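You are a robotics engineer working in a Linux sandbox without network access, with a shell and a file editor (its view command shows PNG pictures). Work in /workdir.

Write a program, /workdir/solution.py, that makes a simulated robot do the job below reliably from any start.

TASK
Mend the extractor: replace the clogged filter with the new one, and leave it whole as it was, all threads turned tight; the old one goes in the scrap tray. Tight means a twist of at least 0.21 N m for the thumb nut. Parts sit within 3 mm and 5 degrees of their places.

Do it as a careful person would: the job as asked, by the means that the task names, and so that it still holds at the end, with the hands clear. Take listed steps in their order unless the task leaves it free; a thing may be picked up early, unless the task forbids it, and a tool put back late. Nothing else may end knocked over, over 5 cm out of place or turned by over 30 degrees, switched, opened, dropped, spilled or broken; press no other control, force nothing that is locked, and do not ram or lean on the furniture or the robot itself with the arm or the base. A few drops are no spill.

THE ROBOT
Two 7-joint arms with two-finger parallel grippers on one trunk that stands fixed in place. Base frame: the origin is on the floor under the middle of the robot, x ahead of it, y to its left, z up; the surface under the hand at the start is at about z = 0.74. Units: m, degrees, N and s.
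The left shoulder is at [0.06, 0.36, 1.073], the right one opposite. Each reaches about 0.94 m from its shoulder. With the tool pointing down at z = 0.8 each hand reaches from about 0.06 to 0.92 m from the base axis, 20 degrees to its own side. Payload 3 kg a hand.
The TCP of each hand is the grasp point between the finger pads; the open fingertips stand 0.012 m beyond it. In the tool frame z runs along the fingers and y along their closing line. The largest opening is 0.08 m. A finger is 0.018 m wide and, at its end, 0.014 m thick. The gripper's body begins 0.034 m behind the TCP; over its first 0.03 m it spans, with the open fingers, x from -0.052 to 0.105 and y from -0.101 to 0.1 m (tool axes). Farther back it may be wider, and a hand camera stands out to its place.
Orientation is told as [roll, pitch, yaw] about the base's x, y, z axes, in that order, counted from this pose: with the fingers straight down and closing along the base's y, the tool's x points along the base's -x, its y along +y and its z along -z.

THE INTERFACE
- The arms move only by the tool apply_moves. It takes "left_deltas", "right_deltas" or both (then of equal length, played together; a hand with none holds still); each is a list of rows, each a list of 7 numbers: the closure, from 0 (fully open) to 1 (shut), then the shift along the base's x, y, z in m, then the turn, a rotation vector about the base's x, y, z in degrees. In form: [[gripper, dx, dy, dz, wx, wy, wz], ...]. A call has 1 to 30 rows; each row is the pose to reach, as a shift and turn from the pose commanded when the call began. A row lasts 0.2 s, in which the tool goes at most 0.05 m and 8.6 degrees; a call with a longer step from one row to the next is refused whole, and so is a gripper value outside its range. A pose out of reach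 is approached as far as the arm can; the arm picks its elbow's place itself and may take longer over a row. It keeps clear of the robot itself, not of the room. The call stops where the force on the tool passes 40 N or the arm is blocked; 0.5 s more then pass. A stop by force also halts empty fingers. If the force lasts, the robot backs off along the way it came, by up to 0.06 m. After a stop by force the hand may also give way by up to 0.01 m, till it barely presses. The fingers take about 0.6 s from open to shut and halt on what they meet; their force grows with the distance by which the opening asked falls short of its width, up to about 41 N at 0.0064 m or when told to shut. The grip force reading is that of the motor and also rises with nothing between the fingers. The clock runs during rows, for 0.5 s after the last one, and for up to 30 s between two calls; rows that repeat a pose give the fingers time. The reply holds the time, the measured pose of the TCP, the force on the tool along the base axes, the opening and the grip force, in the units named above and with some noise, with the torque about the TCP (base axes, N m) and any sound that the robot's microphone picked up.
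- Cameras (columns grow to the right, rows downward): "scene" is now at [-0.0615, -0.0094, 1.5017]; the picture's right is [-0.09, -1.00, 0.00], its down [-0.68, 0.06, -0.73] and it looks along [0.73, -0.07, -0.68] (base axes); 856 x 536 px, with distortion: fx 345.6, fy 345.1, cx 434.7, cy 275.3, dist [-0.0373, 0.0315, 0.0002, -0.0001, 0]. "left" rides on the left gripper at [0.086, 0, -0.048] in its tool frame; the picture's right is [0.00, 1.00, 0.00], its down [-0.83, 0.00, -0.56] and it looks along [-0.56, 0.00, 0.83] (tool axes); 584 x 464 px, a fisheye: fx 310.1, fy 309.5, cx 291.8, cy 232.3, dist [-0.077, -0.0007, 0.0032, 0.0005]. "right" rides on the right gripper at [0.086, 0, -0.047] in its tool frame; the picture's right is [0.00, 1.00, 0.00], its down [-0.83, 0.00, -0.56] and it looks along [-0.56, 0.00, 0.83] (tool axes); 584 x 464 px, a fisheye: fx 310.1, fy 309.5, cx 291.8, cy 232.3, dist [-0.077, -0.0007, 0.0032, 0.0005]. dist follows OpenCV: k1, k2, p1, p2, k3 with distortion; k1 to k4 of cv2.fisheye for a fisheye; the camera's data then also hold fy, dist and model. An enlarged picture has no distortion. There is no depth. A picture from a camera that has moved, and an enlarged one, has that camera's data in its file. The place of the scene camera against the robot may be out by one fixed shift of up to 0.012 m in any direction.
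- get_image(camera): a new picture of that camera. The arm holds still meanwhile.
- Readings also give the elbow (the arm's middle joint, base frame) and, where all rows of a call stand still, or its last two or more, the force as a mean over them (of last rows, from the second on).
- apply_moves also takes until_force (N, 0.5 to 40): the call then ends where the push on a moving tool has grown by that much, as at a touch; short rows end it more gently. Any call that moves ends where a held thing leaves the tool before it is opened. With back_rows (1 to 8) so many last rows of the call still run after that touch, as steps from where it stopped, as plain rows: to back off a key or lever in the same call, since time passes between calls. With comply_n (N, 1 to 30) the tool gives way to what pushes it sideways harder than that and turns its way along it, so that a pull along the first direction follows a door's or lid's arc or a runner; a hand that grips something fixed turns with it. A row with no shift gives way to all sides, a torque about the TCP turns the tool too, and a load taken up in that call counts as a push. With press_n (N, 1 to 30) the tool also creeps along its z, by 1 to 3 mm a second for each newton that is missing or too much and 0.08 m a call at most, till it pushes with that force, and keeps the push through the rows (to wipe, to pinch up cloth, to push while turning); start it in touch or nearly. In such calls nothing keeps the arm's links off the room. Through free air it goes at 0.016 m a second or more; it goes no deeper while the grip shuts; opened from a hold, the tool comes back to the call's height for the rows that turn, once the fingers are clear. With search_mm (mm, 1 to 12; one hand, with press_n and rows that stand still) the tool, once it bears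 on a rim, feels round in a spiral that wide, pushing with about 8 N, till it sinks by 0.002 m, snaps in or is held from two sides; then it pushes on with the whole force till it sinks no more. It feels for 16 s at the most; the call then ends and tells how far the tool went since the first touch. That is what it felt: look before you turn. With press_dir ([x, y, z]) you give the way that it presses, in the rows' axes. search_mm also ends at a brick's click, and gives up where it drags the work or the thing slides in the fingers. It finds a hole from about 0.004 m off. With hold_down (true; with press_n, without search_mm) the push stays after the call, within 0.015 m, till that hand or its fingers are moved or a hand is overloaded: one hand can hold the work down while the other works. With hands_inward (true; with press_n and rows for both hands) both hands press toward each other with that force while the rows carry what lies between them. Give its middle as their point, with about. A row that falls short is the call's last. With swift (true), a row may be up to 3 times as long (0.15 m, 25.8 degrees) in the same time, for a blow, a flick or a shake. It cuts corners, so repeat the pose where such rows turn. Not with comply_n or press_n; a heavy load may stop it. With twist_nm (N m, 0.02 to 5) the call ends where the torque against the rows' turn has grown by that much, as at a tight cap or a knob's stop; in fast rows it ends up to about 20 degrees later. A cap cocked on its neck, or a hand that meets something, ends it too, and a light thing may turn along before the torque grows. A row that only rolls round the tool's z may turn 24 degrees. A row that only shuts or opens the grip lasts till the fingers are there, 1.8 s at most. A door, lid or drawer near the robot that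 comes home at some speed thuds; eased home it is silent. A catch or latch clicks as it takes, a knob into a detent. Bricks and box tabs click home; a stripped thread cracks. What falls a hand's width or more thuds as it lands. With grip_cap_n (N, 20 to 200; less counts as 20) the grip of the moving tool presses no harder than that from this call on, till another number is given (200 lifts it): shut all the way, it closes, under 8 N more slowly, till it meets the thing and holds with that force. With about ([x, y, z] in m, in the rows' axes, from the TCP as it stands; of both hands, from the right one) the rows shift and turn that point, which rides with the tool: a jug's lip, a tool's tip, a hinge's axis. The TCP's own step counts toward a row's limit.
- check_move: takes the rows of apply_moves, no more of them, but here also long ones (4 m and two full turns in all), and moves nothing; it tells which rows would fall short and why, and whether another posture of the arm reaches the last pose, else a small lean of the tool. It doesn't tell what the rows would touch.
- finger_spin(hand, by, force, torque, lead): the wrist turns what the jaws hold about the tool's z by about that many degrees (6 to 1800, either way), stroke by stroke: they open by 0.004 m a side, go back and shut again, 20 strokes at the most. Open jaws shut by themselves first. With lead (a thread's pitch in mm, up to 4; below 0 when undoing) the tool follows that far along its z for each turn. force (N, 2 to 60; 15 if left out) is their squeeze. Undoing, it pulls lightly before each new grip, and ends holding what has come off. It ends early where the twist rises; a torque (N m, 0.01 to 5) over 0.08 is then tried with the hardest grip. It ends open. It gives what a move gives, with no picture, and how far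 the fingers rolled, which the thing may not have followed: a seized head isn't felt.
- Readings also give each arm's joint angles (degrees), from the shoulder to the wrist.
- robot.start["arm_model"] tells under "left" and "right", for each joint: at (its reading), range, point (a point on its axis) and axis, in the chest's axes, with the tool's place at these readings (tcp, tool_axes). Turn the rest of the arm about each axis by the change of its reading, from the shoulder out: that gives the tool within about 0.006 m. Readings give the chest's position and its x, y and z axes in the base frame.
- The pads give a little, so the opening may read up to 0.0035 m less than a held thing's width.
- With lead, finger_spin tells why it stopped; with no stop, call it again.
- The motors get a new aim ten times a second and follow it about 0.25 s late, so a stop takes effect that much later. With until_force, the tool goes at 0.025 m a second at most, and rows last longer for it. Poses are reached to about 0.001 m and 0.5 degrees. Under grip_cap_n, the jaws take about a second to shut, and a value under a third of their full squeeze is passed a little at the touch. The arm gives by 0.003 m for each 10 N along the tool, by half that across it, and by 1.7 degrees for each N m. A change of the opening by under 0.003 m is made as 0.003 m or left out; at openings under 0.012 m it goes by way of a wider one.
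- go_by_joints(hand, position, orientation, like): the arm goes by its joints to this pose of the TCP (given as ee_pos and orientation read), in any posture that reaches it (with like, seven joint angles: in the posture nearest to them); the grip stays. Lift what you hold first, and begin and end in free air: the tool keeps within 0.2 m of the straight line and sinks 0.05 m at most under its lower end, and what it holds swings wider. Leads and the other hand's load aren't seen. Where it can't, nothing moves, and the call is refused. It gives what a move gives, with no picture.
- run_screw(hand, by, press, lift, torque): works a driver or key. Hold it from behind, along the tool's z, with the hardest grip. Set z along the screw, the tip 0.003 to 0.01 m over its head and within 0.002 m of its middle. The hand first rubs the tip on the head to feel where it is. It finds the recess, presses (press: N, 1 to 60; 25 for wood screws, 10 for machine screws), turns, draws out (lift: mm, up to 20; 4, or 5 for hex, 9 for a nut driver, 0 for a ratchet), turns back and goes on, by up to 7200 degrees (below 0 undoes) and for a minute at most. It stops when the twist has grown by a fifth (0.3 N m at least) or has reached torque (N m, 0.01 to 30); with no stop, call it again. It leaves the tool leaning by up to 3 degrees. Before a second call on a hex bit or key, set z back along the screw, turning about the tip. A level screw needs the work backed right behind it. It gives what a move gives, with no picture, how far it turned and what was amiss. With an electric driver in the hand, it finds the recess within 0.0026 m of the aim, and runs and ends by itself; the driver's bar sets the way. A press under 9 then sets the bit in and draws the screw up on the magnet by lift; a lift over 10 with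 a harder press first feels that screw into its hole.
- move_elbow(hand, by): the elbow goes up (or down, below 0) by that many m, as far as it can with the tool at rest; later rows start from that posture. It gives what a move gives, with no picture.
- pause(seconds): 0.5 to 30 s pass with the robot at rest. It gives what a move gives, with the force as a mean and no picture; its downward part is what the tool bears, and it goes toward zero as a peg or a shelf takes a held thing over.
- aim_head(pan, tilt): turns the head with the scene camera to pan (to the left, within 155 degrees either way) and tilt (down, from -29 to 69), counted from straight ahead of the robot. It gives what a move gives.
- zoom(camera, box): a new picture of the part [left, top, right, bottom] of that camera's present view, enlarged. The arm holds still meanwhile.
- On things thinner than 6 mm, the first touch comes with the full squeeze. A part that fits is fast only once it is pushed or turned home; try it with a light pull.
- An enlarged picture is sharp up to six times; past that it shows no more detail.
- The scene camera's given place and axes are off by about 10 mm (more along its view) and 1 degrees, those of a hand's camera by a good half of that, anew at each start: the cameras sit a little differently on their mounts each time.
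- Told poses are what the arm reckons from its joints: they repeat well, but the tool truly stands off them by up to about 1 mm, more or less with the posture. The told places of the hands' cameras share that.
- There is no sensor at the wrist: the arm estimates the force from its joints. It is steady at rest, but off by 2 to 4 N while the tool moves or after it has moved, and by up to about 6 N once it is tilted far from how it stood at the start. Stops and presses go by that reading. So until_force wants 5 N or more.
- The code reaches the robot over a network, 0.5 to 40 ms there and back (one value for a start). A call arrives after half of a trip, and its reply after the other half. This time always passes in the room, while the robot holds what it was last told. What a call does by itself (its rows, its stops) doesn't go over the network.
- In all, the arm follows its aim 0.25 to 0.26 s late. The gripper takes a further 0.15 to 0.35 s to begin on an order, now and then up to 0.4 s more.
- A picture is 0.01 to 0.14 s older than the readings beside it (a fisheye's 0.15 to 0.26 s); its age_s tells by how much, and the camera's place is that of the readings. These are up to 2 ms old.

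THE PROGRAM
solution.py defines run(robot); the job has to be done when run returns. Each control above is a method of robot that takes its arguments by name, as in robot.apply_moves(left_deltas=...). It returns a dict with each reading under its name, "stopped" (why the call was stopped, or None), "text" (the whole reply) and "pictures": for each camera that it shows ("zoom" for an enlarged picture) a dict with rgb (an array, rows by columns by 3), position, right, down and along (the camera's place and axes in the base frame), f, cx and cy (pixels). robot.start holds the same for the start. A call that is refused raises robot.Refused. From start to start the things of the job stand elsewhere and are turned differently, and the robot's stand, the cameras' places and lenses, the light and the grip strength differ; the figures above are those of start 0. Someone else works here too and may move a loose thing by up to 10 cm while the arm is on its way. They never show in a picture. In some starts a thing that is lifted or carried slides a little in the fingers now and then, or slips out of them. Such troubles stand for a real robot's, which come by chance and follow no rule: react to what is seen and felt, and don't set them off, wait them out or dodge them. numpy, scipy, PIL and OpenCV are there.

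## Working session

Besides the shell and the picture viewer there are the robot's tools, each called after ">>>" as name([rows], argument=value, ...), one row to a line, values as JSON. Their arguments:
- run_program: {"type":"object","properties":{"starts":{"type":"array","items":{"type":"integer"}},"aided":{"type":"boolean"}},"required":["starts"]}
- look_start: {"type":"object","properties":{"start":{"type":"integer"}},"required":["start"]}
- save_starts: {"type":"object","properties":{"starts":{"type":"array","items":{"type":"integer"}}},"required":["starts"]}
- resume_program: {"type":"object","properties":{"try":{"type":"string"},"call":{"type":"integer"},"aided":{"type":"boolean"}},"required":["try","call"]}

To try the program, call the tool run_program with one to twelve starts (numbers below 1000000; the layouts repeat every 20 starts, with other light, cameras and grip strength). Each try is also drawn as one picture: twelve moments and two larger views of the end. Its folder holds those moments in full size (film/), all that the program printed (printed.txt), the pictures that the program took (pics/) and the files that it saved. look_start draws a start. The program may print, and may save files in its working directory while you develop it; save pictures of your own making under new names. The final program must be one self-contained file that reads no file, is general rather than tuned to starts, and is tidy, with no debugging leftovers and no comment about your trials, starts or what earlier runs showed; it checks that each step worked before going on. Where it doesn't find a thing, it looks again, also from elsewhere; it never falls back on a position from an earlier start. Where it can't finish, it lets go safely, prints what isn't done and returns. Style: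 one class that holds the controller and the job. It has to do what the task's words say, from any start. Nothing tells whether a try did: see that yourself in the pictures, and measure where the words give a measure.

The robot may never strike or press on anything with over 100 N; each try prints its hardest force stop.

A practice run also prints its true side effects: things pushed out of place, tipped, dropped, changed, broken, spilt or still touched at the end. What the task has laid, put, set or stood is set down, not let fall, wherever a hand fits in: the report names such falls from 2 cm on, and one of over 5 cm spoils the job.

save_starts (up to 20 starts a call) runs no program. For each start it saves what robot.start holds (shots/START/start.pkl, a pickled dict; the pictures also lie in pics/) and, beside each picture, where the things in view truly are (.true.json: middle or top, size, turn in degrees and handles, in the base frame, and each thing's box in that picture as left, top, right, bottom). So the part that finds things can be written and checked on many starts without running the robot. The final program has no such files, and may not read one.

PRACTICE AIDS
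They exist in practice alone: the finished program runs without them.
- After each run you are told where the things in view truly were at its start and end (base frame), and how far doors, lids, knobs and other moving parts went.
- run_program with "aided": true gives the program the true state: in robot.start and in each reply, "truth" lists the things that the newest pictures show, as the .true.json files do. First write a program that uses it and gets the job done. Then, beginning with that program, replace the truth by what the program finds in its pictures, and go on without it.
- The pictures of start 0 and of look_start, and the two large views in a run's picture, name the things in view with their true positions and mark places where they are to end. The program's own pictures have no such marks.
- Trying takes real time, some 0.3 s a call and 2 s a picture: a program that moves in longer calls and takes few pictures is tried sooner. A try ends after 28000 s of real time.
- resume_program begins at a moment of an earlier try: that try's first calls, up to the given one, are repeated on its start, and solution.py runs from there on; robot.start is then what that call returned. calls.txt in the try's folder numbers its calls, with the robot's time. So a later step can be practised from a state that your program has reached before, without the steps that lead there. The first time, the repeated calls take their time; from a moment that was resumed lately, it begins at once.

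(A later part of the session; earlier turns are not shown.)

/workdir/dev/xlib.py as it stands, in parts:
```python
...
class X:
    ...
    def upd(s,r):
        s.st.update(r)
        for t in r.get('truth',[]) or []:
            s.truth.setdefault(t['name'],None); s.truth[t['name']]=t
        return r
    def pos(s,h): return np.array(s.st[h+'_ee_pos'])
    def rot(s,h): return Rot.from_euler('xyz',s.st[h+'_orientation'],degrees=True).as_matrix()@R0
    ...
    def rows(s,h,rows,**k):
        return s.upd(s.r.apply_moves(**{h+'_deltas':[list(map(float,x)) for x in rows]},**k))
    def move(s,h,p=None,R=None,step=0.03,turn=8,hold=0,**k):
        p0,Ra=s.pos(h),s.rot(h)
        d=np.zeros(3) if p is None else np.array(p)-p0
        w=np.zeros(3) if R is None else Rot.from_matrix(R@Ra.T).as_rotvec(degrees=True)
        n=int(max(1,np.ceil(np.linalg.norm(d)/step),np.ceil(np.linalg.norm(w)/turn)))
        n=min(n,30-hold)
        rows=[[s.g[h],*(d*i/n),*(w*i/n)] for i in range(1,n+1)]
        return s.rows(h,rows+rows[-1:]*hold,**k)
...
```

View /workdir/pics/m1.png

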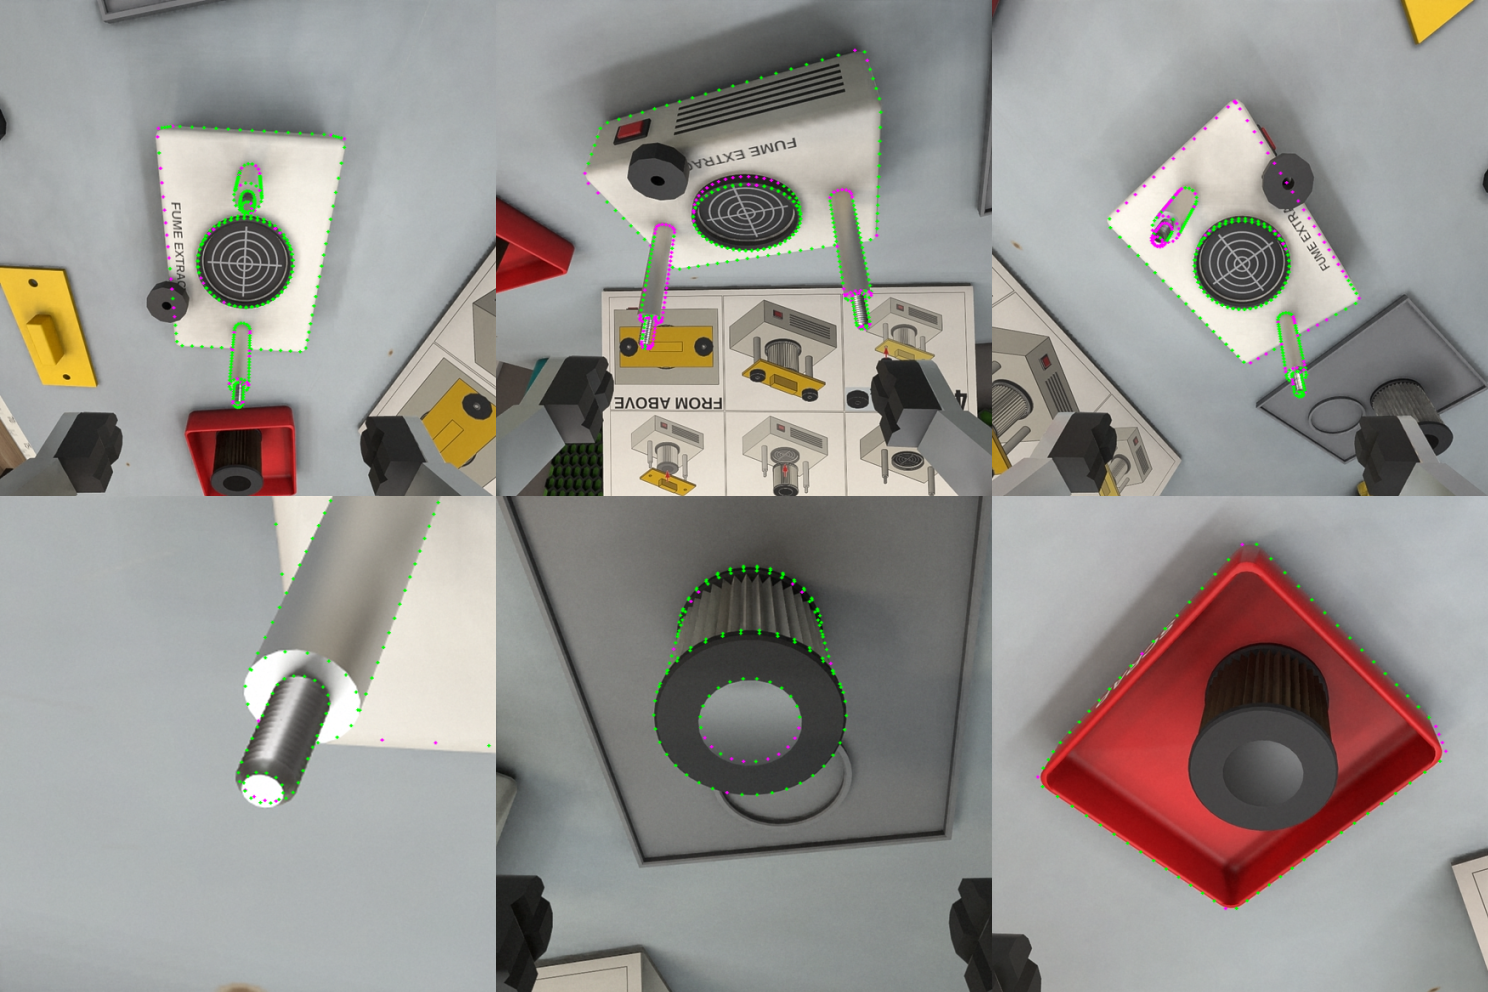

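```bash
cd /workdir && ls && ls dev src runs && cat src/a_geom.py && cat src/c_vision.py
```

```text
dev
lay.py
mont.py
pics
runs
shots
solution.py
src
start0
dev:
a4.py
a5.py
dims.py
dims2.py
e1.py
e2.py
e3.py
e4.py
e5.py
mount3.pkl
mounts.pkl
vis.py
xlib.py

runs:
002_start0
003_start3
004_start3
005_start3
006_start100
006_start101
006_start104
006_start106
006_start107
006_start109
006_start111
006_start113
006_start114
006_start118
007_start3

src:
a_geom.py
c_vision.py
"""Replace the clogged filter of a fume extractor with a two-armed robot.

Every part has a small solid model. The models are fitted to the edges in the pictures to tell
where things are, and the same solids keep grasps and paths clear. Poses are 4 x 4 matrices in the
base frame; a part's origin is the middle of its underside. Units: m, degrees, N and s.
"""
from types import SimpleNamespace

import cv2
import numpy as np
from numpy.linalg import inv, norm
from scipy import ndimage
from scipy.spatial.transform import Rotation


# ---------------------------------------------------------------------------------------- geometry

def frame(position=(0, 0, 0), yaw=0.0, pitch=0.0, roll=0.0):
    pose = np.eye(4)
    pose[:3, :3] = Rotation.from_euler("xyz", [roll, pitch, yaw], degrees=True).as_matrix()
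    pose[:3, 3] = position
    return pose


def moved(pose, shift=(0, 0, 0), turn=(0, 0, 0)):
    """The pose shifted, and turned about its own origin by a rotation vector, in base axes."""
    result = pose.copy()
    result[:3, :3] = Rotation.from_rotvec(turn, degrees=True).as_matrix() @ pose[:3, :3]
    result[:3, 3] += shift
    return result


def raised(pose, height):
    return moved(pose, (0, 0, height))


def offset(start, end):
    """The shift and the rotation vector that lead from one pose to another."""
    turn = Rotation.from_matrix(end[:3, :3] @ start[:3, :3].T).as_rotvec(degrees=True)
    return end[:3, 3] - start[:3, 3], turn


def placed(pose, points):
    return np.asarray(points) @ pose[:3, :3].T + pose[:3, 3]


def unit(vectors):
    return vectors / np.maximum(norm(vectors, axis=-1, keepdims=True), 1e-12)


def wrapped(angle, period=360.0):
    return (angle + period / 2) % period - period / 2


def heading(vector):
    return np.degrees(np.arctan2(vector[1], vector[0]))


def tilt(pose):
    """The angle between the pose's z axis and straight up."""
    return np.degrees(np.arccos(np.clip(pose[2, 2], -1, 1)))


# ------------------------------------------------------------------------------------ solid models

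def circle(radius, corners=24, x=0.0):
    angles = np.arange(corners) * 2 * np.pi / corners
    return np.c_[x + radius * np.cos(angles), radius * np.sin(angles)]


def rectangle(length, width, x=0.0, y=0.0):
    return np.array([[1, 1], [-1, 1], [-1, -1], [1, -1]]) * [length / 2, width / 2] + [x, y]


def edge(start, end, side_a, side_b, sharp, spacing):
    """Samples of an edge as rows of: point, direction, the normals of its two faces, sharpness."""
    count = max(1, round(norm(end - start) / spacing))
    return [np.r_[start + (end - start) * (i + 0.5) / count, unit(end - start), side_a, side_b, sharp]
            for i in range(count)]


def prism(outline, bottom, top, spacing=0.005, sharp=True):
    """A convex upright prism. Edges that are not sharp show only as part of its silhouette."""
    up = np.array([0.0, 0.0, 1.0])
    low, high = (np.c_[outline, np.full(len(outline), z)] for z in (bottom, top))
    sides = unit(np.cross(np.roll(low, -1, axis=0) - low, up))
    edges = []
    for i in range(len(outline)):
        edges += edge(low[i - 1], low[i], sides[i - 1], -up, sharp, spacing)
        edges += edge(high[i - 1], high[i], sides[i - 1], up, sharp, spacing)
        edges += edge(low[i], high[i], sides[i - 1], sides[i], False, spacing)
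    planes = np.vstack([np.c_[sides, -np.sum(sides * low, axis=1)], [0, 0, 1, -top], [0, 0, -1, bottom]])
    return SimpleNamespace(edges=edges, solids=[planes])


def marking(outline, height, facing=1.0):
    """An outline on a level face, such as the mouth of a hole."""
    corners, normal = np.c_[outline, np.full(len(outline), height)], [0, 0, facing]
    edges = [row for i in range(len(corners))
             for row in edge(corners[i - 1], corners[i], normal, normal, True, 0.005)]
    return SimpleNamespace(edges=edges, solids=[])


def model(*pieces, **traits):
    edges = np.array([row for piece in pieces for row in piece.edges])
    points = edges[:, :3]
    middle = (points.min(axis=0) + points.max(axis=0)) / 2
    return SimpleNamespace(points=points, directions=edges[:, 3:6], side_a=edges[:, 6:9],
                           side_b=edges[:, 9:12], sharp=edges[:, 12] > 0, middle=middle,
                           radius=norm(points - middle, axis=1).max(),
                           solids=[solid for piece in pieces for solid in piece.solids], **traits)


def solids_at(shape, pose):
    back = inv(pose)
    return [planes @ back for planes in shape.solids]


def distance_to(solids, points):
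    """How far each point is at least from the nearest solid; negative inside."""
    result = np.full(points.shape[:-1], np.inf)
    for planes in solids:
        result = np.minimum(result, (points @ planes[:, :3].T + planes[:, 3]).max(axis=-1))
    return result


def hidden(points, eye, solids):
    """Whether a solid stands between each point and the eye."""
    result = np.zeros(len(points), bool)
    for planes in solids:
        depth = points @ planes[:, :3].T + planes[:, 3] + 0.0003
        rate = (eye - points) @ planes[:, :3].T + 1e-12
        crossing = -depth / rate
        enters = np.where(rate < 0, crossing, 0.0).max(axis=1, initial=0.003)
        leaves = np.where(rate > 0, crossing, 1.0).min(axis=1, initial=1.0)
        result |= enters < leaves
    return result


# ------------------------------------------------------------------------------------------ vision

def make_view(picture, mount, blockers=()):
    """A picture made ready for fitting; mount is the camera's true pose in its told frame."""
    told = np.eye(4)
    told[:3] = np.column_stack([picture[key] for key in ("right", "down", "along", "position")])
    rgb = cv2.GaussianBlur(np.asarray(picture["rgb"], np.float32), (0, 0), 1.1)
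    level = cv2.GaussianBlur(rgb.mean(axis=2), (0, 0), 6)[..., None] + 25
    slopes = [cv2.Sobel(rgb, -1, dx, 1 - dx, scale=1 / 8) / level for dx in (1, 0)]
    grain = np.median(norm(slopes[0][::4, ::4], axis=2))
    return SimpleNamespace(lens=picture, rgb=rgb, slopes=slopes, faint=max(0.010, 2.8 * grain),
                           told=told, pose=told @ mount, blockers=list(blockers))


def project(lens, camera, points):
    local = (np.asarray(points) - camera[:3, 3]) @ camera[:3, :3]
    flat = local[..., :2] / np.maximum(local[..., 2:], 1e-3)
    if "dist" in lens:
        k, radius = lens["dist"], np.maximum(norm(flat, axis=-1, keepdims=True), 1e-9)
        if lens["model"] == "fisheye":
            angle = np.arctan(radius)
            flat = flat * angle / radius * np.polyval([k[3], k[2], k[1], k[0], 1], angle ** 2)
        else:
            flat = flat * np.polyval([k[4], k[1], k[0], 1], np.minimum(radius, 1.7) ** 2)
    return flat * [lens["f"], lens.get("fy", lens["f"])] + [lens["cx"], lens["cy"]]


def in_picture(view, pixels):
    rows, columns = view.rgb.shape[:2]
    inside = np.all((pixels > 4) & (pixels < [columns - 5, rows - 5]), axis=-1)
    if view.lens.get("model") == "fisheye":
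        inside &= norm(pixels - [columns / 2, rows / 2], axis=-1) < columns / 2
    return inside


def sample(image, pixels):
    return cv2.remap(image, pixels.astype(np.float32), None, cv2.INTER_LINEAR, borderMode=cv2.BORDER_REPLICATE)


def match_edges(view, shape, pose, window, solids):
    """For each edge sample that should show, the edge of the picture within a window across it."""
    eye = view.pose[:3, 3]
    to_eye = placed(inv(pose), eye) - shape.points
    front_a, front_b = (np.sum(side * to_eye, axis=1) > 0 for side in (shape.side_a, shape.side_b))
    index = np.flatnonzero((front_a ^ front_b) | (shape.sharp & front_a))
    points = placed(pose, shape.points[index])
    pixels = project(view.lens, view.pose, points)
    shown = in_picture(view, pixels) & ~hidden(points, eye, solids_at(shape, pose) + solids + view.blockers)
    if not shown.any():
        return None
    index, points, pixels = index[shown], points[shown], pixels[shown]
    ahead = placed(pose, shape.points[index] + 1e-4 * shape.directions[index])
    along = unit(project(view.lens, view.pose, ahead) - pixels)
    across = along[:, ::-1] * [1, -1]
    scale = view.lens["f"] / norm(points - eye, axis=1)
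    span = np.maximum(window * scale, 2.0)
    steps = np.linspace(-1, 1, 21)
    probes = pixels[:, None] + (span[:, None] * steps)[..., None] * across[:, None]
    slope_x, slope_y = (sample(slope, probes) for slope in view.slopes)
    strength, askew = (norm(slope_x * way[:, None, :1] + slope_y * way[:, None, 1:], axis=2)
                       for way in (across, along))
    before, here, after = strength[:, :-2], strength[:, 1:-1], strength[:, 2:]
    peaks = (here > before) & (here >= after) & (here > view.faint) & (here > 2 * askew[:, 1:-1])
    best = np.arange(len(index)), np.argmax(peaks * np.sqrt(here) * (1 - 0.7 * steps[1:-1] ** 2), axis=1)
    between = 0.5 * (before[best] - after[best]) / np.minimum(before[best] + after[best] - 2 * here[best], -1e-9)
    shift = (steps[1:-1][best[1]] + 0.1 * np.clip(between, -0.5, 0.5)) * span
    return SimpleNamespace(view=view, points=shape.points[index], across=across, scale=scale,
                           targets=pixels + shift[:, None] * across, found=peaks[best],
                           weights=peaks[best] * np.minimum(here[best] / (4 * view.faint), 1.0))


def fit_edges(views, shape, start, freedom, solids=(), windows=(0.004, 0.0025, 0.0015, 0.001), mount=None):
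    """Draw a model onto the edges of the views.

    freedom tells how far each shift and turn may stray from the start. If the camera's mount is
    given, it is fitted too. The result's support is the share of the model's edges that show.
    """
    spread = np.r_[freedom, MOUNT_PLAY if mount is not None else []]
    change = np.zeros(len(spread))

    def apply(values):
        values = values * spread
        fitted = None if mount is None else moved(mount, values[6:9], values[9:])
        if fitted is not None:
            for view in views:
                view.pose = view.told @ fitted
        return moved(start, values[:3], values[3:6]), fitted

    def match(window):
        pose = apply(change)[0]
        return [m for m in (match_edges(view, shape, pose, window, list(solids)) for view in views) if m]

    def misses(values):
        pose = apply(values)[0]
        return np.concatenate([np.sum((project(m.view.lens, m.view.pose, placed(pose, m.points)) - m.targets)
                                      * m.across, axis=1) / m.scale for m in matches])

    for window in windows:
        matches = match(window)
        if not matches:
            break
        miss = misses(change)
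        slopes = np.column_stack([(misses(change + 1e-3 * axis) - miss) / 1e-3 for axis in np.eye(len(change))])
        weights, step = np.concatenate([m.weights for m in matches]), np.zeros(len(change))
        for tolerance in window * np.array([1.0, 0.5, 0.3, 0.2, 0.2]):
            weighted = slopes.T * weights / (1 + ((miss + slopes @ step) / tolerance) ** 2) / window ** 2
            step = np.linalg.solve(weighted @ slopes + np.eye(len(change)), -weighted @ miss - change)
        change += step
    found = np.concatenate([np.zeros(0)] + [m.found for m in match(0.0007)])
    pose, mount = apply(change)
    return SimpleNamespace(pose=pose, mount=mount, support=found.sum() / (len(found) + 4), edges=len(found))
```

```bash
cd /workdir && cat dev/xlib.py && cat dev/e5.py && cat dev/vis.py && cat mont.py
```

```text
import numpy as np, cv2, json, time, pickle
from scipy.spatial.transform import Rotation as Rot
R0=np.diag([-1.,1,-1])
def down(yaw): return Rot.from_euler('z',yaw,degrees=True).as_matrix()@R0
class X:
    def __init__(s,robot):
        s.r=robot; s.st=dict(robot.start); s.g={h:(0. if robot.start[h+'_grip_force']<3 else 1.) for h in ('left','right')}; s.truth={}
        for h in s.g:
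            if s.g[h]==0: s.g[h]=float(np.clip(1-robot.start[h+'_gripper_width']/0.08,0,1))
        s.upd(robot.start)
    def upd(s,r):
        s.st.update(r)
        for t in r.get('truth',[]) or []:
            s.truth.setdefault(t['name'],None); s.truth[t['name']]=t
        return r
    def pos(s,h): return np.array(s.st[h+'_ee_pos'])
    def rot(s,h): return Rot.from_euler('xyz',s.st[h+'_orientation'],degrees=True).as_matrix()@R0
    def show(s,h,tag,r=None):
        r=r or s.st
        extra=[l for l in r['text'].split('\n') if not l.startswith(('t:','left_','right_','chest','head','left joints','right joints'))]
        print(tag,'t',r.get('t'),r.get(h+'_ee_pos'),r.get(h+'_orientation'),'F',r.get(h+'_wrist_force'),'M',r.get(h+'_moment'),'w',r.get(h+'_gripper_width'),r.get(h+'_grip_force'),r.get('stopped'),extra)
    def rows(s,h,rows,**k):
        return s.upd(s.r.apply_moves(**{h+'_deltas':[list(map(float,x)) for x in rows]},**k))
    def move(s,h,p=None,R=None,step=0.03,turn=8,hold=0,**k):
        p0,Ra=s.pos(h),s.rot(h)
        d=np.zeros(3) if p is None else np.array(p)-p0
        w=np.zeros(3) if R is None else Rot.from_matrix(R@Ra.T).as_rotvec(degrees=True)
        n=int(max(1,np.ceil(np.linalg.norm(d)/step),np.ceil(np.linalg.norm(w)/turn)))
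        n=min(n,30-hold)
        rows=[[s.g[h],*(d*i/n),*(w*i/n)] for i in range(1,n+1)]
        return s.rows(h,rows+rows[-1:]*hold,**k)
    def grip(s,h,width,**k):
        s.g[h]=1-width/0.08
        return s.rows(h,[[s.g[h],0,0,0,0,0,0]]*2,**k)
    def img(s,c): return s.upd(s.r.get_image(camera=c))
    def px(s,h,P):
        c=s.r.start['pictures'].get(h) if 'pictures' in s.r.start else None
        q=s.rot(h).T@(np.array(P)-s.pos(h))-np.array([0.086,0,-0.048])
        v=np.array([[0,1,0],[-0.8274,0,-0.5616],[-0.5616,0,0.8274]])@q
        th=np.arctan2(np.hypot(v[0],v[1]),v[2]); td=th*(1-0.077*th**2)
        return np.array([292,232])+310*td*v[:2]/np.hypot(v[0],v[1]), np.linalg.norm(v)
    def zoom(s,h,P,rad):
        u,d=s.px(h,P); a=max(310*rad/d,20)
        box=[int(max(0,u[0]-a)),int(max(0,u[1]-a)),int(min(584,u[0]+a)),int(min(464,u[1]+a))]
        return s.upd(s.r.zoom(camera=h,box=box))
    def tr(s,r,names=('thumb nut','filter cover','fume extractor')):
        print('   truth',[(t['name'],t.get('centre'),t.get('yaw'),t.get('tilt')) for t in r.get('truth',[]) if t['name'] in names])
def run(robot):
    x=X(robot); LOG=[]
    up=x.upd
    def upd(r):
        up(r); LOG.append(dict(tag=x.tag,**r)); return r
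    x.upd=upd; x.tag='rest'
    try: body(x,robot)
    finally: pickle.dump(LOG,open('log.pkl','wb'))
def tilted(yaw,tilt): return Rot.from_euler('z',yaw,degrees=True).as_matrix()@Rot.from_euler('y',-tilt,degrees=True).as_matrix()@R0
def body(x,robot):
    h='left'
    x.move('right',[0.3,-0.4,1.12],step=0.045)
    e=x.truth['fume extractor']; c=np.array(e['centre']); yaw=e['yaw']
    u=np.array([np.cos(np.radians(yaw)),np.sin(np.radians(yaw)),0])
    go=1-0.037/0.08
    def roll(g,a,b,z=0,k=4): return [[g,0,0,z,0,0,a+(b-a)*i/k] for i in range(1,k+1)]
    for sgn,park in((-1,[0.46,0.22]),(1,[0.46,0.14])):
        e=x.truth['fume extractor']; c=np.array(e['centre'])
        n=c+sgn*0.055*u; n[2]=0.868
        x.tag='goto'; x.g[h]=go
        x.move(h,[*x.pos(h)[:2],max(x.pos(h)[2],0.92)],step=0.045)
        x.move(h,n+[0,0,0.04],down(yaw-45),step=0.045); x.move(h,n,down(yaw-45),step=0.02); x.move(h,n,down(yaw-45))
        aim=x.pos(h); x.tag='shut'; x.rows(h,[[1,0,0,0,0,0,0]])
        for i in range(26):
            pa,ya=x.pos(h),x.rot(h)[:,1]
            x.tag='turn'; x.rows(h,roll(1,0,90))
            pb,yb=x.pos(h),x.rot(h)[:,1]
            if i in(0,12,22,25): x.tag='strokepic'; x.zoom(h,x.pos(h),0.03)
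            if i==25: break
            cen=np.linalg.solve([ya[:2],yb[:2]],[ya[:2]@pa[:2],yb[:2]@pb[:2]])
            d=np.r_[0.8*(cen-aim[:2]),0.00025]; aim=aim+d
            x.tag='shut'; x.rows(h,[[go,0,0,0,0,0,0]]+roll(go,0,-90)+[[go,*d,0,0,-90],[1,*d,0,0,-90]])
        x.tag='pull'; x.rows(h,[[1,0,0,0.002,0,0,0],[1,0,0,0.004,0,0,0]])
        x.tag='lift'; x.rows(h,[[1,0,0,0.004,0,0,0],[1,0,0,0.03,0,0,0]]); x.zoom(h,x.pos(h),0.03)
        x.tag='park'
        x.move(h,[*park,0.9],down(-20),step=0.045); x.move(h,[*park,0.765],step=0.045); x.zoom(h,x.pos(h),0.03)
        x.move(h,[*park,0.75],step=0.003,until_force=6); x.grip(h,0.05)
        x.move(h,[*park,0.82],step=0.045,hold=1); x.zoom(h,[*park,0.75],0.04)
    x.tag='cover'
    c=np.array(x.truth['filter cover']['centre']); yaw=x.truth['filter cover']['yaw']; c[2]=0.868
    x.move(h,[*park,0.94],step=0.045); x.move(h,c+[0,0,0.07],down(yaw),step=0.045,hold=1); x.zoom(h,c,0.08)
    x.move(h,c,down(yaw),step=0.02); x.move(h,c,down(yaw)); x.grip(h,0); x.img(h)
    x.move(h,c+[0,0,0.03],step=0.006); x.img(h); x.upd(robot.zoom(camera=h,box=[160,130,424,430]))
    x.move(h,[0.45,0.0,0.9],step=0.045);x.move(h,[0.45,0.0,0.77],step=0.045); x.move(h,[0.45,0,0.755],step=0.003,until_force=6); x.grip(h,0.08)
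    x.move(h,[0.45,0.0,0.85],step=0.045,hold=1); x.zoom(h,[0.45,0,0.75],0.08)
    x.tag='filter'
    x.move(h,[0.45,0.0,0.94],step=0.045); x.move(h,c+[0,0,0.07],down(yaw+45),step=0.045,hold=1); x.zoom(h,c-[0,0,0.04],0.09)
    f=np.array(x.truth['clogged filter']['centre']); f[2]=0.841
    x.move(h,f,step=0.02); x.grip(h,0); x.move(h,f+[0,0,0.1])
    x.move(h,[0.5,0.15,1.0],tilted(-70,75),step=0.045); x.tag='under'
    x.move('right',[0.5,-0.1,1.0],tilted(90,40),step=0.045,hold=1); x.img('right'); x.move('right',[0.3,-0.4,1.12],down(0),step=0.045)
    x.tag='scrap'
    x.move(h,[0.63,-0.15,0.9],down(-40),step=0.045); x.move(h,[0.63,-0.15,0.81],step=0.045); x.move(h,[0.63,-0.15,0.79],step=0.003,until_force=6); x.grip(h,0.08)
    x.move(h,[0.6,-0.12,0.93],step=0.045,hold=1); x.zoom(h,[0.63,-0.16,0.77],0.09)
    x.tag='open'; c[2]=0.853
    for yw,hh,back,tilt in((0,0.1,0.03,0),(-90,0.08,0.0,0),(-20,0.05,0.06,25),(50,0.08,0.0,0)):
        v=np.array([np.cos(np.radians(yw)),np.sin(np.radians(yw)),0])
        x.move(h,c+[0,0,hh]-back*v,tilted(yw,tilt),step=0.04,hold=1)
        x.zoom(h,c-[0,0,0.04],0.1)
        if yw in(0,-20): x.zoom(h,c+0.055*u,0.02)
    x.move(h,[0.3,0.4,1.12],down(0),step=0.045); x.img('scene'); x.upd(robot.zoom(camera='scene',box=[280,200,560,380]))
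import cv2,numpy as np
def overlay(S,view,items,win=0.0007,solids=()):
    im=np.ascontiguousarray(np.asarray(view.lens['rgb'])[:,:,::-1]).copy()
    for shape,pose in items:
        m=S['match_edges'](view,shape,pose,win,list(solids))
        if m is None: continue
        px=S['project'](view.lens,view.pose,S['placed'](pose,m.points))
        for p,f in zip(px,m.found): cv2.circle(im,(int(p[0]*16),int(p[1]*16)),22,(0,255,0) if f else (255,0,255),-1,cv2.LINE_AA,4)
    return im
import cv2,numpy as np,sys
def mont(files,out,cols,scale=1,crop=None):
    ims=[]
    for f in files:
        im=cv2.imread(f) if isinstance(f,str) else f
        if crop: im=im[crop[1]:crop[3],crop[0]:crop[2]]
        ims.append(cv2.resize(im,None,fx=scale,fy=scale,interpolation=cv2.INTER_AREA if scale<1 else cv2.INTER_CUBIC))
    h=max(i.shape[0] for i in ims);w=max(i.shape[1] for i in ims)
    rows=(len(ims)+cols-1)//cols
    M=np.zeros((rows*h,cols*w,3),np.uint8)
    for k,i in enumerate(ims):
        M[k//cols*h:k//cols*h+i.shape[0],k%cols*w:k%cols*w+i.shape[1]]=i
    cv2.imwrite(out,M)
if __name__=='__main__':
    mont(sys.argv[4:],sys.argv[1],int(sys.argv[2]),float(sys.argv[3]))
```

View /workdir/start0/pics/000_scene.png

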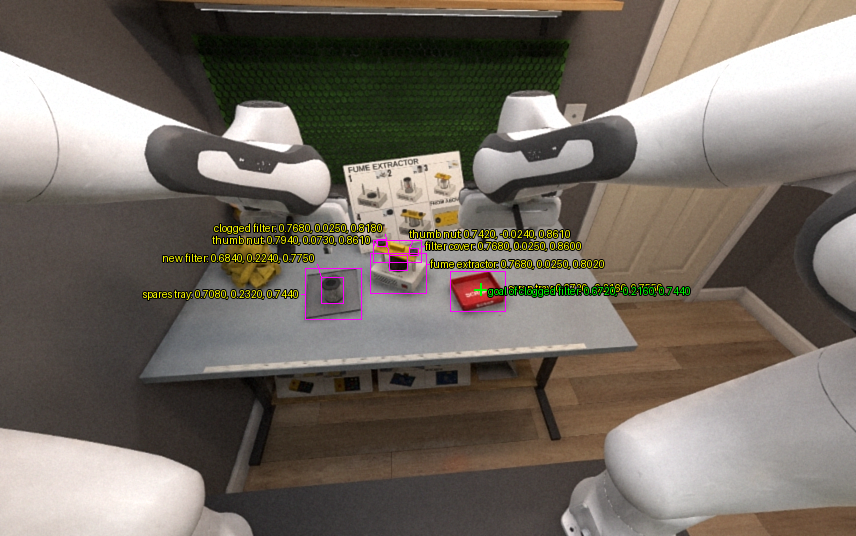

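```bash
cd /workdir && cat dev/a4.py; echo ------; cat dev/a5.py; echo -----; cat dev/dims2.py; ls runs/007_start3 runs/007_start3/pics | head -60; cat runs/007_start3/calls.txt | tail -60 | cut -c1-100
```

```text
import pickle,glob,numpy as np,sys
for f in sorted(glob.glob('runs/*/log.pkl')):
    L=pickle.load(open(f,'rb')); print('==',f,L[-1].get('t'))
    last={}; rel0=None
    for i,r in enumerate(L):
        ex=[l for l in r['text'].split('\n') if not l.startswith(('t:','left','right','chest','head')) and 'times' not in l and l]
        if r['stopped'] or ex: print('  ',i,r['tag'],r.get('t'),r['stopped'],ex if not r['stopped'] else '')
        for t in r.get('truth',[]):
            if 'centre' not in t or t['name']=='thumb nut': continue
            c=np.array(t['centre'])
            if t['name']=='new filter' and r['tag'] in('carry','down'):
                if 'left_ee_pos' in r and r['tag']=='carry':
                    rel=np.r_[(c-r['left_ee_pos'])*1000,t['tilt']]
                    if rel0 is None or np.abs(rel-rel0).max()>1.5: print('  rel',i,r['t'],rel.round(0),r['left_gripper_width'],r['left_grip_force']); rel0=rel
                continue
            if t['name'] in last and np.abs(c-last[t['name']]).max()>0.0025: print('  moved',i,r['tag'],r.get('t'),t['name'],(c-last[t['name']]).round(3),r.get('left_ee_pos'))
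            last[t['name']]=c
------
import pickle,glob,numpy as np,sys
sys.path.insert(0,'.')
from mont import mont
L=pickle.load(open('runs/007_start3/log.pkl','rb'))
k=0
for i,r in enumerate(L):
    if r['stopped']: print(i+1,r['tag'],r['t'],r['left_ee_pos'],r['stopped'][:80])
    if r['tag'] in('turn','pull'):
        k+=1
        if k%4==1 or r['tag']=='pull':
            print(i+1,r['tag'],r['t'],r['left_ee_pos'],r['left_wrist_force'],r['left_gripper_width'],[(t['centre'],t['yaw']) for t in r['truth'] if t['name'] in('fume extractor',)],[t['centre'][2] for t in r['truth'] if t['name']=='thumb nut'],r['left_joint angles'][:3])
ims=[(i+1,r['tag'],p['rgb'][:,:,::-1].copy()) for i,r in enumerate(L) for p in r['pictures'].values()]
print([(k,i,t) for k,(i,t,_) in enumerate(ims)], L[-3]['t'])
mont([i[2] for i in ims[12:24]],'pics/m1.png',4,0.7)
mont([i[2] for i in ims[24:28]],'pics/m2.png',2,1)
-----
import sys; sys.path[:0]=['.','dev']
from dims import *
import dims
L=pickle.load(open('runs/007_start3/log.pkl','rb'))
P=[p for r in L for p in r['pictures'].values()]
def body(l=0.150,w=0.105,h=0.047,ro=0.033,ri=0.030,rh=0.053,pr=0.006,ph=0.108,sr=0.0028,sh=0.1225,sp=0.055,dy=0.):
    ps=[]
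    for s in(sp,-sp): ps+=[prism(circle(pr,16,s),0.048,ph,0.003),prism(circle(sr,16,s),ph,sh,0.002,sharp=False),marking(circle(0.002,12,s),0.124)]
    return model(prism(rectangle(l,w,y=dy),0.002,h,0.008,sharp=False),prism(circle(ro,48),0.048,rh),marking(circle(ri,48),rh),*ps)
T=frame([0.638,0.092,0.74],-93.3)
views=[make_view(P[i],np.eye(4)) for i in(22,24,25,27,23,26)]
r=fit_edges(views,body(),T,[.001,.001,.0001,.01,.01,1],[],(0.01,0.008,0.006,0.004,0.003,0.002),np.eye(4))
p=dict(l=0.150,w=0.105,h=0.047,ro=0.033,ri=0.030,rh=0.053,pr=0.006,ph=0.108,sr=0.0028,sp=0.055,dy=0.)
for it in range(2):
    r=fit_edges(views,body(**p),r.pose,[.01,.01,.0001,.01,.01,1],[],(0.003,0.002,0.001,0.001),r.mount)
    print(r.support,offset(T,r.pose)[0]*1000,offset(np.eye(4),r.mount)[0]*1000)
    p,fits=tune([(views,r.pose,[])],body,p,[.01,.01,.0001,.01,.01,5])
ims=[overlay(vars(dims),v,[(body(**p),fits[0].pose)]) for v in views[1:5]]
def filt(r=0.028,cap=0.004,core=0.0265,disc=0.015,h=0.06): return model(prism(circle(r,36),0,cap),prism(circle(core,36),cap,h-cap,sharp=False),prism(circle(r,36),h-cap,h),marking(circle(disc,24),h))
M=pickle.load(open('dev/mounts.pkl','rb')); FD=[]
for f in sorted(M):
    L2=pickle.load(open(f,'rb')); t=[t for r in L2 for t in r.get('truth',[]) if t['name']=='new filter'][0]
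    vs=[make_view(p,M[f]) for r in L2 if r['tag']=='approach' for p in r['pictures'].values()]
    FD.append((vs[1:],frame([*t['centre'][:2],0.745]),[]))
q,ff=tune(FD,filt,dict(cap=0.004,core=0.0265,disc=0.015,h=0.06),[.01,.01,.003,.01,.01,.01])
ims.append(overlay(vars(dims),FD[0][0][0],[(filt(**q),ff[0].pose)]))
def tray(l=0.139,w=0.119): return model(prism(rectangle(l,w),0.001,0.0295,0.008,sharp=False))
v=make_view(P[21],r.mount)
q,ff=tune([([v],frame([0.636,-0.172,0.74],-84),[])],tray,dict(l=0.139,w=0.119),[.01,.01,.0001,.01,.01,5])
ims.append(overlay(vars(dims),v,[(tray(**q),ff[0].pose)]))
mont(ims,'pics/m1.png',3,0.85)
pickle.dump(r.mount,open('dev/mount3.pkl','wb'))
runs/007_start3:
calls.txt
film
film.png
log.pkl
pics
printed.txt
solution.py

runs/007_start3/pics:
000_left.json
000_left.png
000_right.json
000_right.png
000_scene.json
000_scene.png
009_zoom.json
009_zoom.png
042_zoom.json
042_zoom.png
070_zoom.json
070_zoom.png
078_zoom.json
078_zoom.png
082_zoom.json
082_zoom.png
085_zoom.json
085_zoom.png
090_zoom.json
090_zoom.png
098_zoom.json
098_zoom.png
129_zoom.json
129_zoom.png
153_zoom.json
153_zoom.png
161_zoom.json
161_zoom.png
164_zoom.json
164_zoom.png
167_zoom.json
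167_zoom.png
172_zoom.json
172_zoom.png
175_zoom.json
175_zoom.png
179_left.json
179_left.png
181_left.json
181_left.png
182_zoom.json
182_zoom.png
189_zoom.json
189_zoom.png
192_zoom.json
192_zoom.png
199_right.json
199_right.png
206_zoom.json
206_zoom.png
127 245.3 s apply_moves
128 246.6 s apply_moves
129 249.3 s apply_moves
130 250.6 s apply_moves
131 250.6 s zoom
132 251.6 s apply_moves
133 252.5 s apply_moves
134 252.5 s zoom
135 254.0 s apply_moves
136 255.2 s apply_moves
137 255.2 s zoom
138 256.1 s apply_moves
139 257.5 s apply_moves
140 258.6 s apply_moves
141 258.6 s zoom
142 259.7 s apply_moves
143 262.5 s apply_moves
144 262.5 s zoom
145 263.8 s apply_moves
146 264.5 s apply_moves
147 266.1 s apply_moves
148 266.1 s get_image
149 267.8 s apply_moves
150 267.8 s get_image
151 267.8 s zoom
152 269.4 s apply_moves
153 270.5 s apply_moves
154 271.9 s apply_moves
155 273.6 s apply_moves
156 274.8 s apply_moves
157 274.8 s zoom
158 275.7 s apply_moves
159 277.6 s apply_moves
160 277.7 s zoom
161 279.2 s apply_moves
162 281.0 s apply_moves
163 283.1 s apply_moves
164 285.7 s apply_moves
165 289.2 s apply_moves
166 289.2 s get_image
167 292.4 s apply_moves
168 295.9 s apply_moves
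169 297.1 s apply_moves
170 298.9 s apply_moves
171 300.2 s apply_moves
172 301.8 s apply_moves
173 301.9 s zoom
174 303.8 s apply_moves
175 303.8 s zoom
176 303.8 s zoom
177 306.9 s apply_moves
178 307.0 s zoom
179 309.7 s apply_moves
180 309.7 s zoom
181 309.7 s zoom
182 312.5 s apply_moves
183 312.5 s zoom
184 316.5 s apply_moves
185 316.5 s get_image
186 316.5 s zoom
```

```bash
cd /workdir && cat > dev/e6.py <<'EOF'
def run(robot):
    x=X(robot); h='left'; x.g[h]=1
    def tr(tag,r):
        T={}
        for t in r['truth']: T.setdefault(t['name'],[]).append(t)
        n=min(T['thumb nut'],key=lambda t:np.linalg.norm(np.array(t['centre'])-x.pos(h)))
        e=T['fume extractor'][0]
        print(tag,r['t'],r[h+'_ee_pos'],r[h+'_orientation'][2],'F',r[h+'_wrist_force'],'Mz',r[h+'_moment'][2],'w',r[h+'_gripper_width'],'nut',n['centre'],n['yaw'],n['tilt'],'ex',e['centre'][:2],e['yaw'],(r['stopped'] or '')[:50],[l for l in r['text'].split('\n') if 'sound' in l or 'click' in l or 'crack' in l])
    p=x.pos(h); R=x.rot(h); tr('start',robot.start)
    go=1-0.037/0.08
    def roll(g,a,b,z=0,k=4): return [[g,0,0,z*i/k,0,0,a+(b-a)*i/k] for i in range(1,k+1)]
    top=np.r_[p[:2],0.89]
    for d in (0,0.001,0.002,0.003):
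        x.move(h,top+R[:,0]*d,R,step=0.01); x.move(h,top+R[:,0]*d,R)
        r=x.move(h,np.r_[p[:2],0.873]+R[:,0]*d,R,step=0.002,hold=2); tr('down %.3f'%d,r)
        x.move(h,top+R[:,0]*d,R,step=0.01)
    x.move(h,top,R);x.move(h,top,R)
    r=x.move(h,np.r_[p[:2],0.873],R,step=0.002,hold=2); tr('down',r)
    aim=np.r_[p[:2],0.873]
    for i in range(30):
        pa,ya=x.pos(h),x.rot(h)[:,1]
        r=x.rows(h,roll(1,0,-90,-0.00025),twist_nm=0.2); 
        if i<4 or i%4==0 or i>20 or r['stopped']: tr('turn%d'%i,r)
        if r['stopped']: break
        pb,yb=x.pos(h),x.rot(h)[:,1]
        cen=np.linalg.solve([ya[:2],yb[:2]],[ya[:2]@pa[:2],yb[:2]@pb[:2]])
        d=np.r_[0.8*(cen-aim[:2]),0]; aim=aim+d
        r=x.rows(h,[[go,0,0,0,0,0,0]]+roll(go,0,90)+[[go,*d,0,0,90],[1,*d,0,0,90]])
        if i<3: tr('shut',r)
    r=x.upd(robot.pause(seconds=1)); tr('pause',r); print(r['text'])
EOF
cat dev/xlib.py dev/e6.py > solution.py
```

```text
(no output)
```

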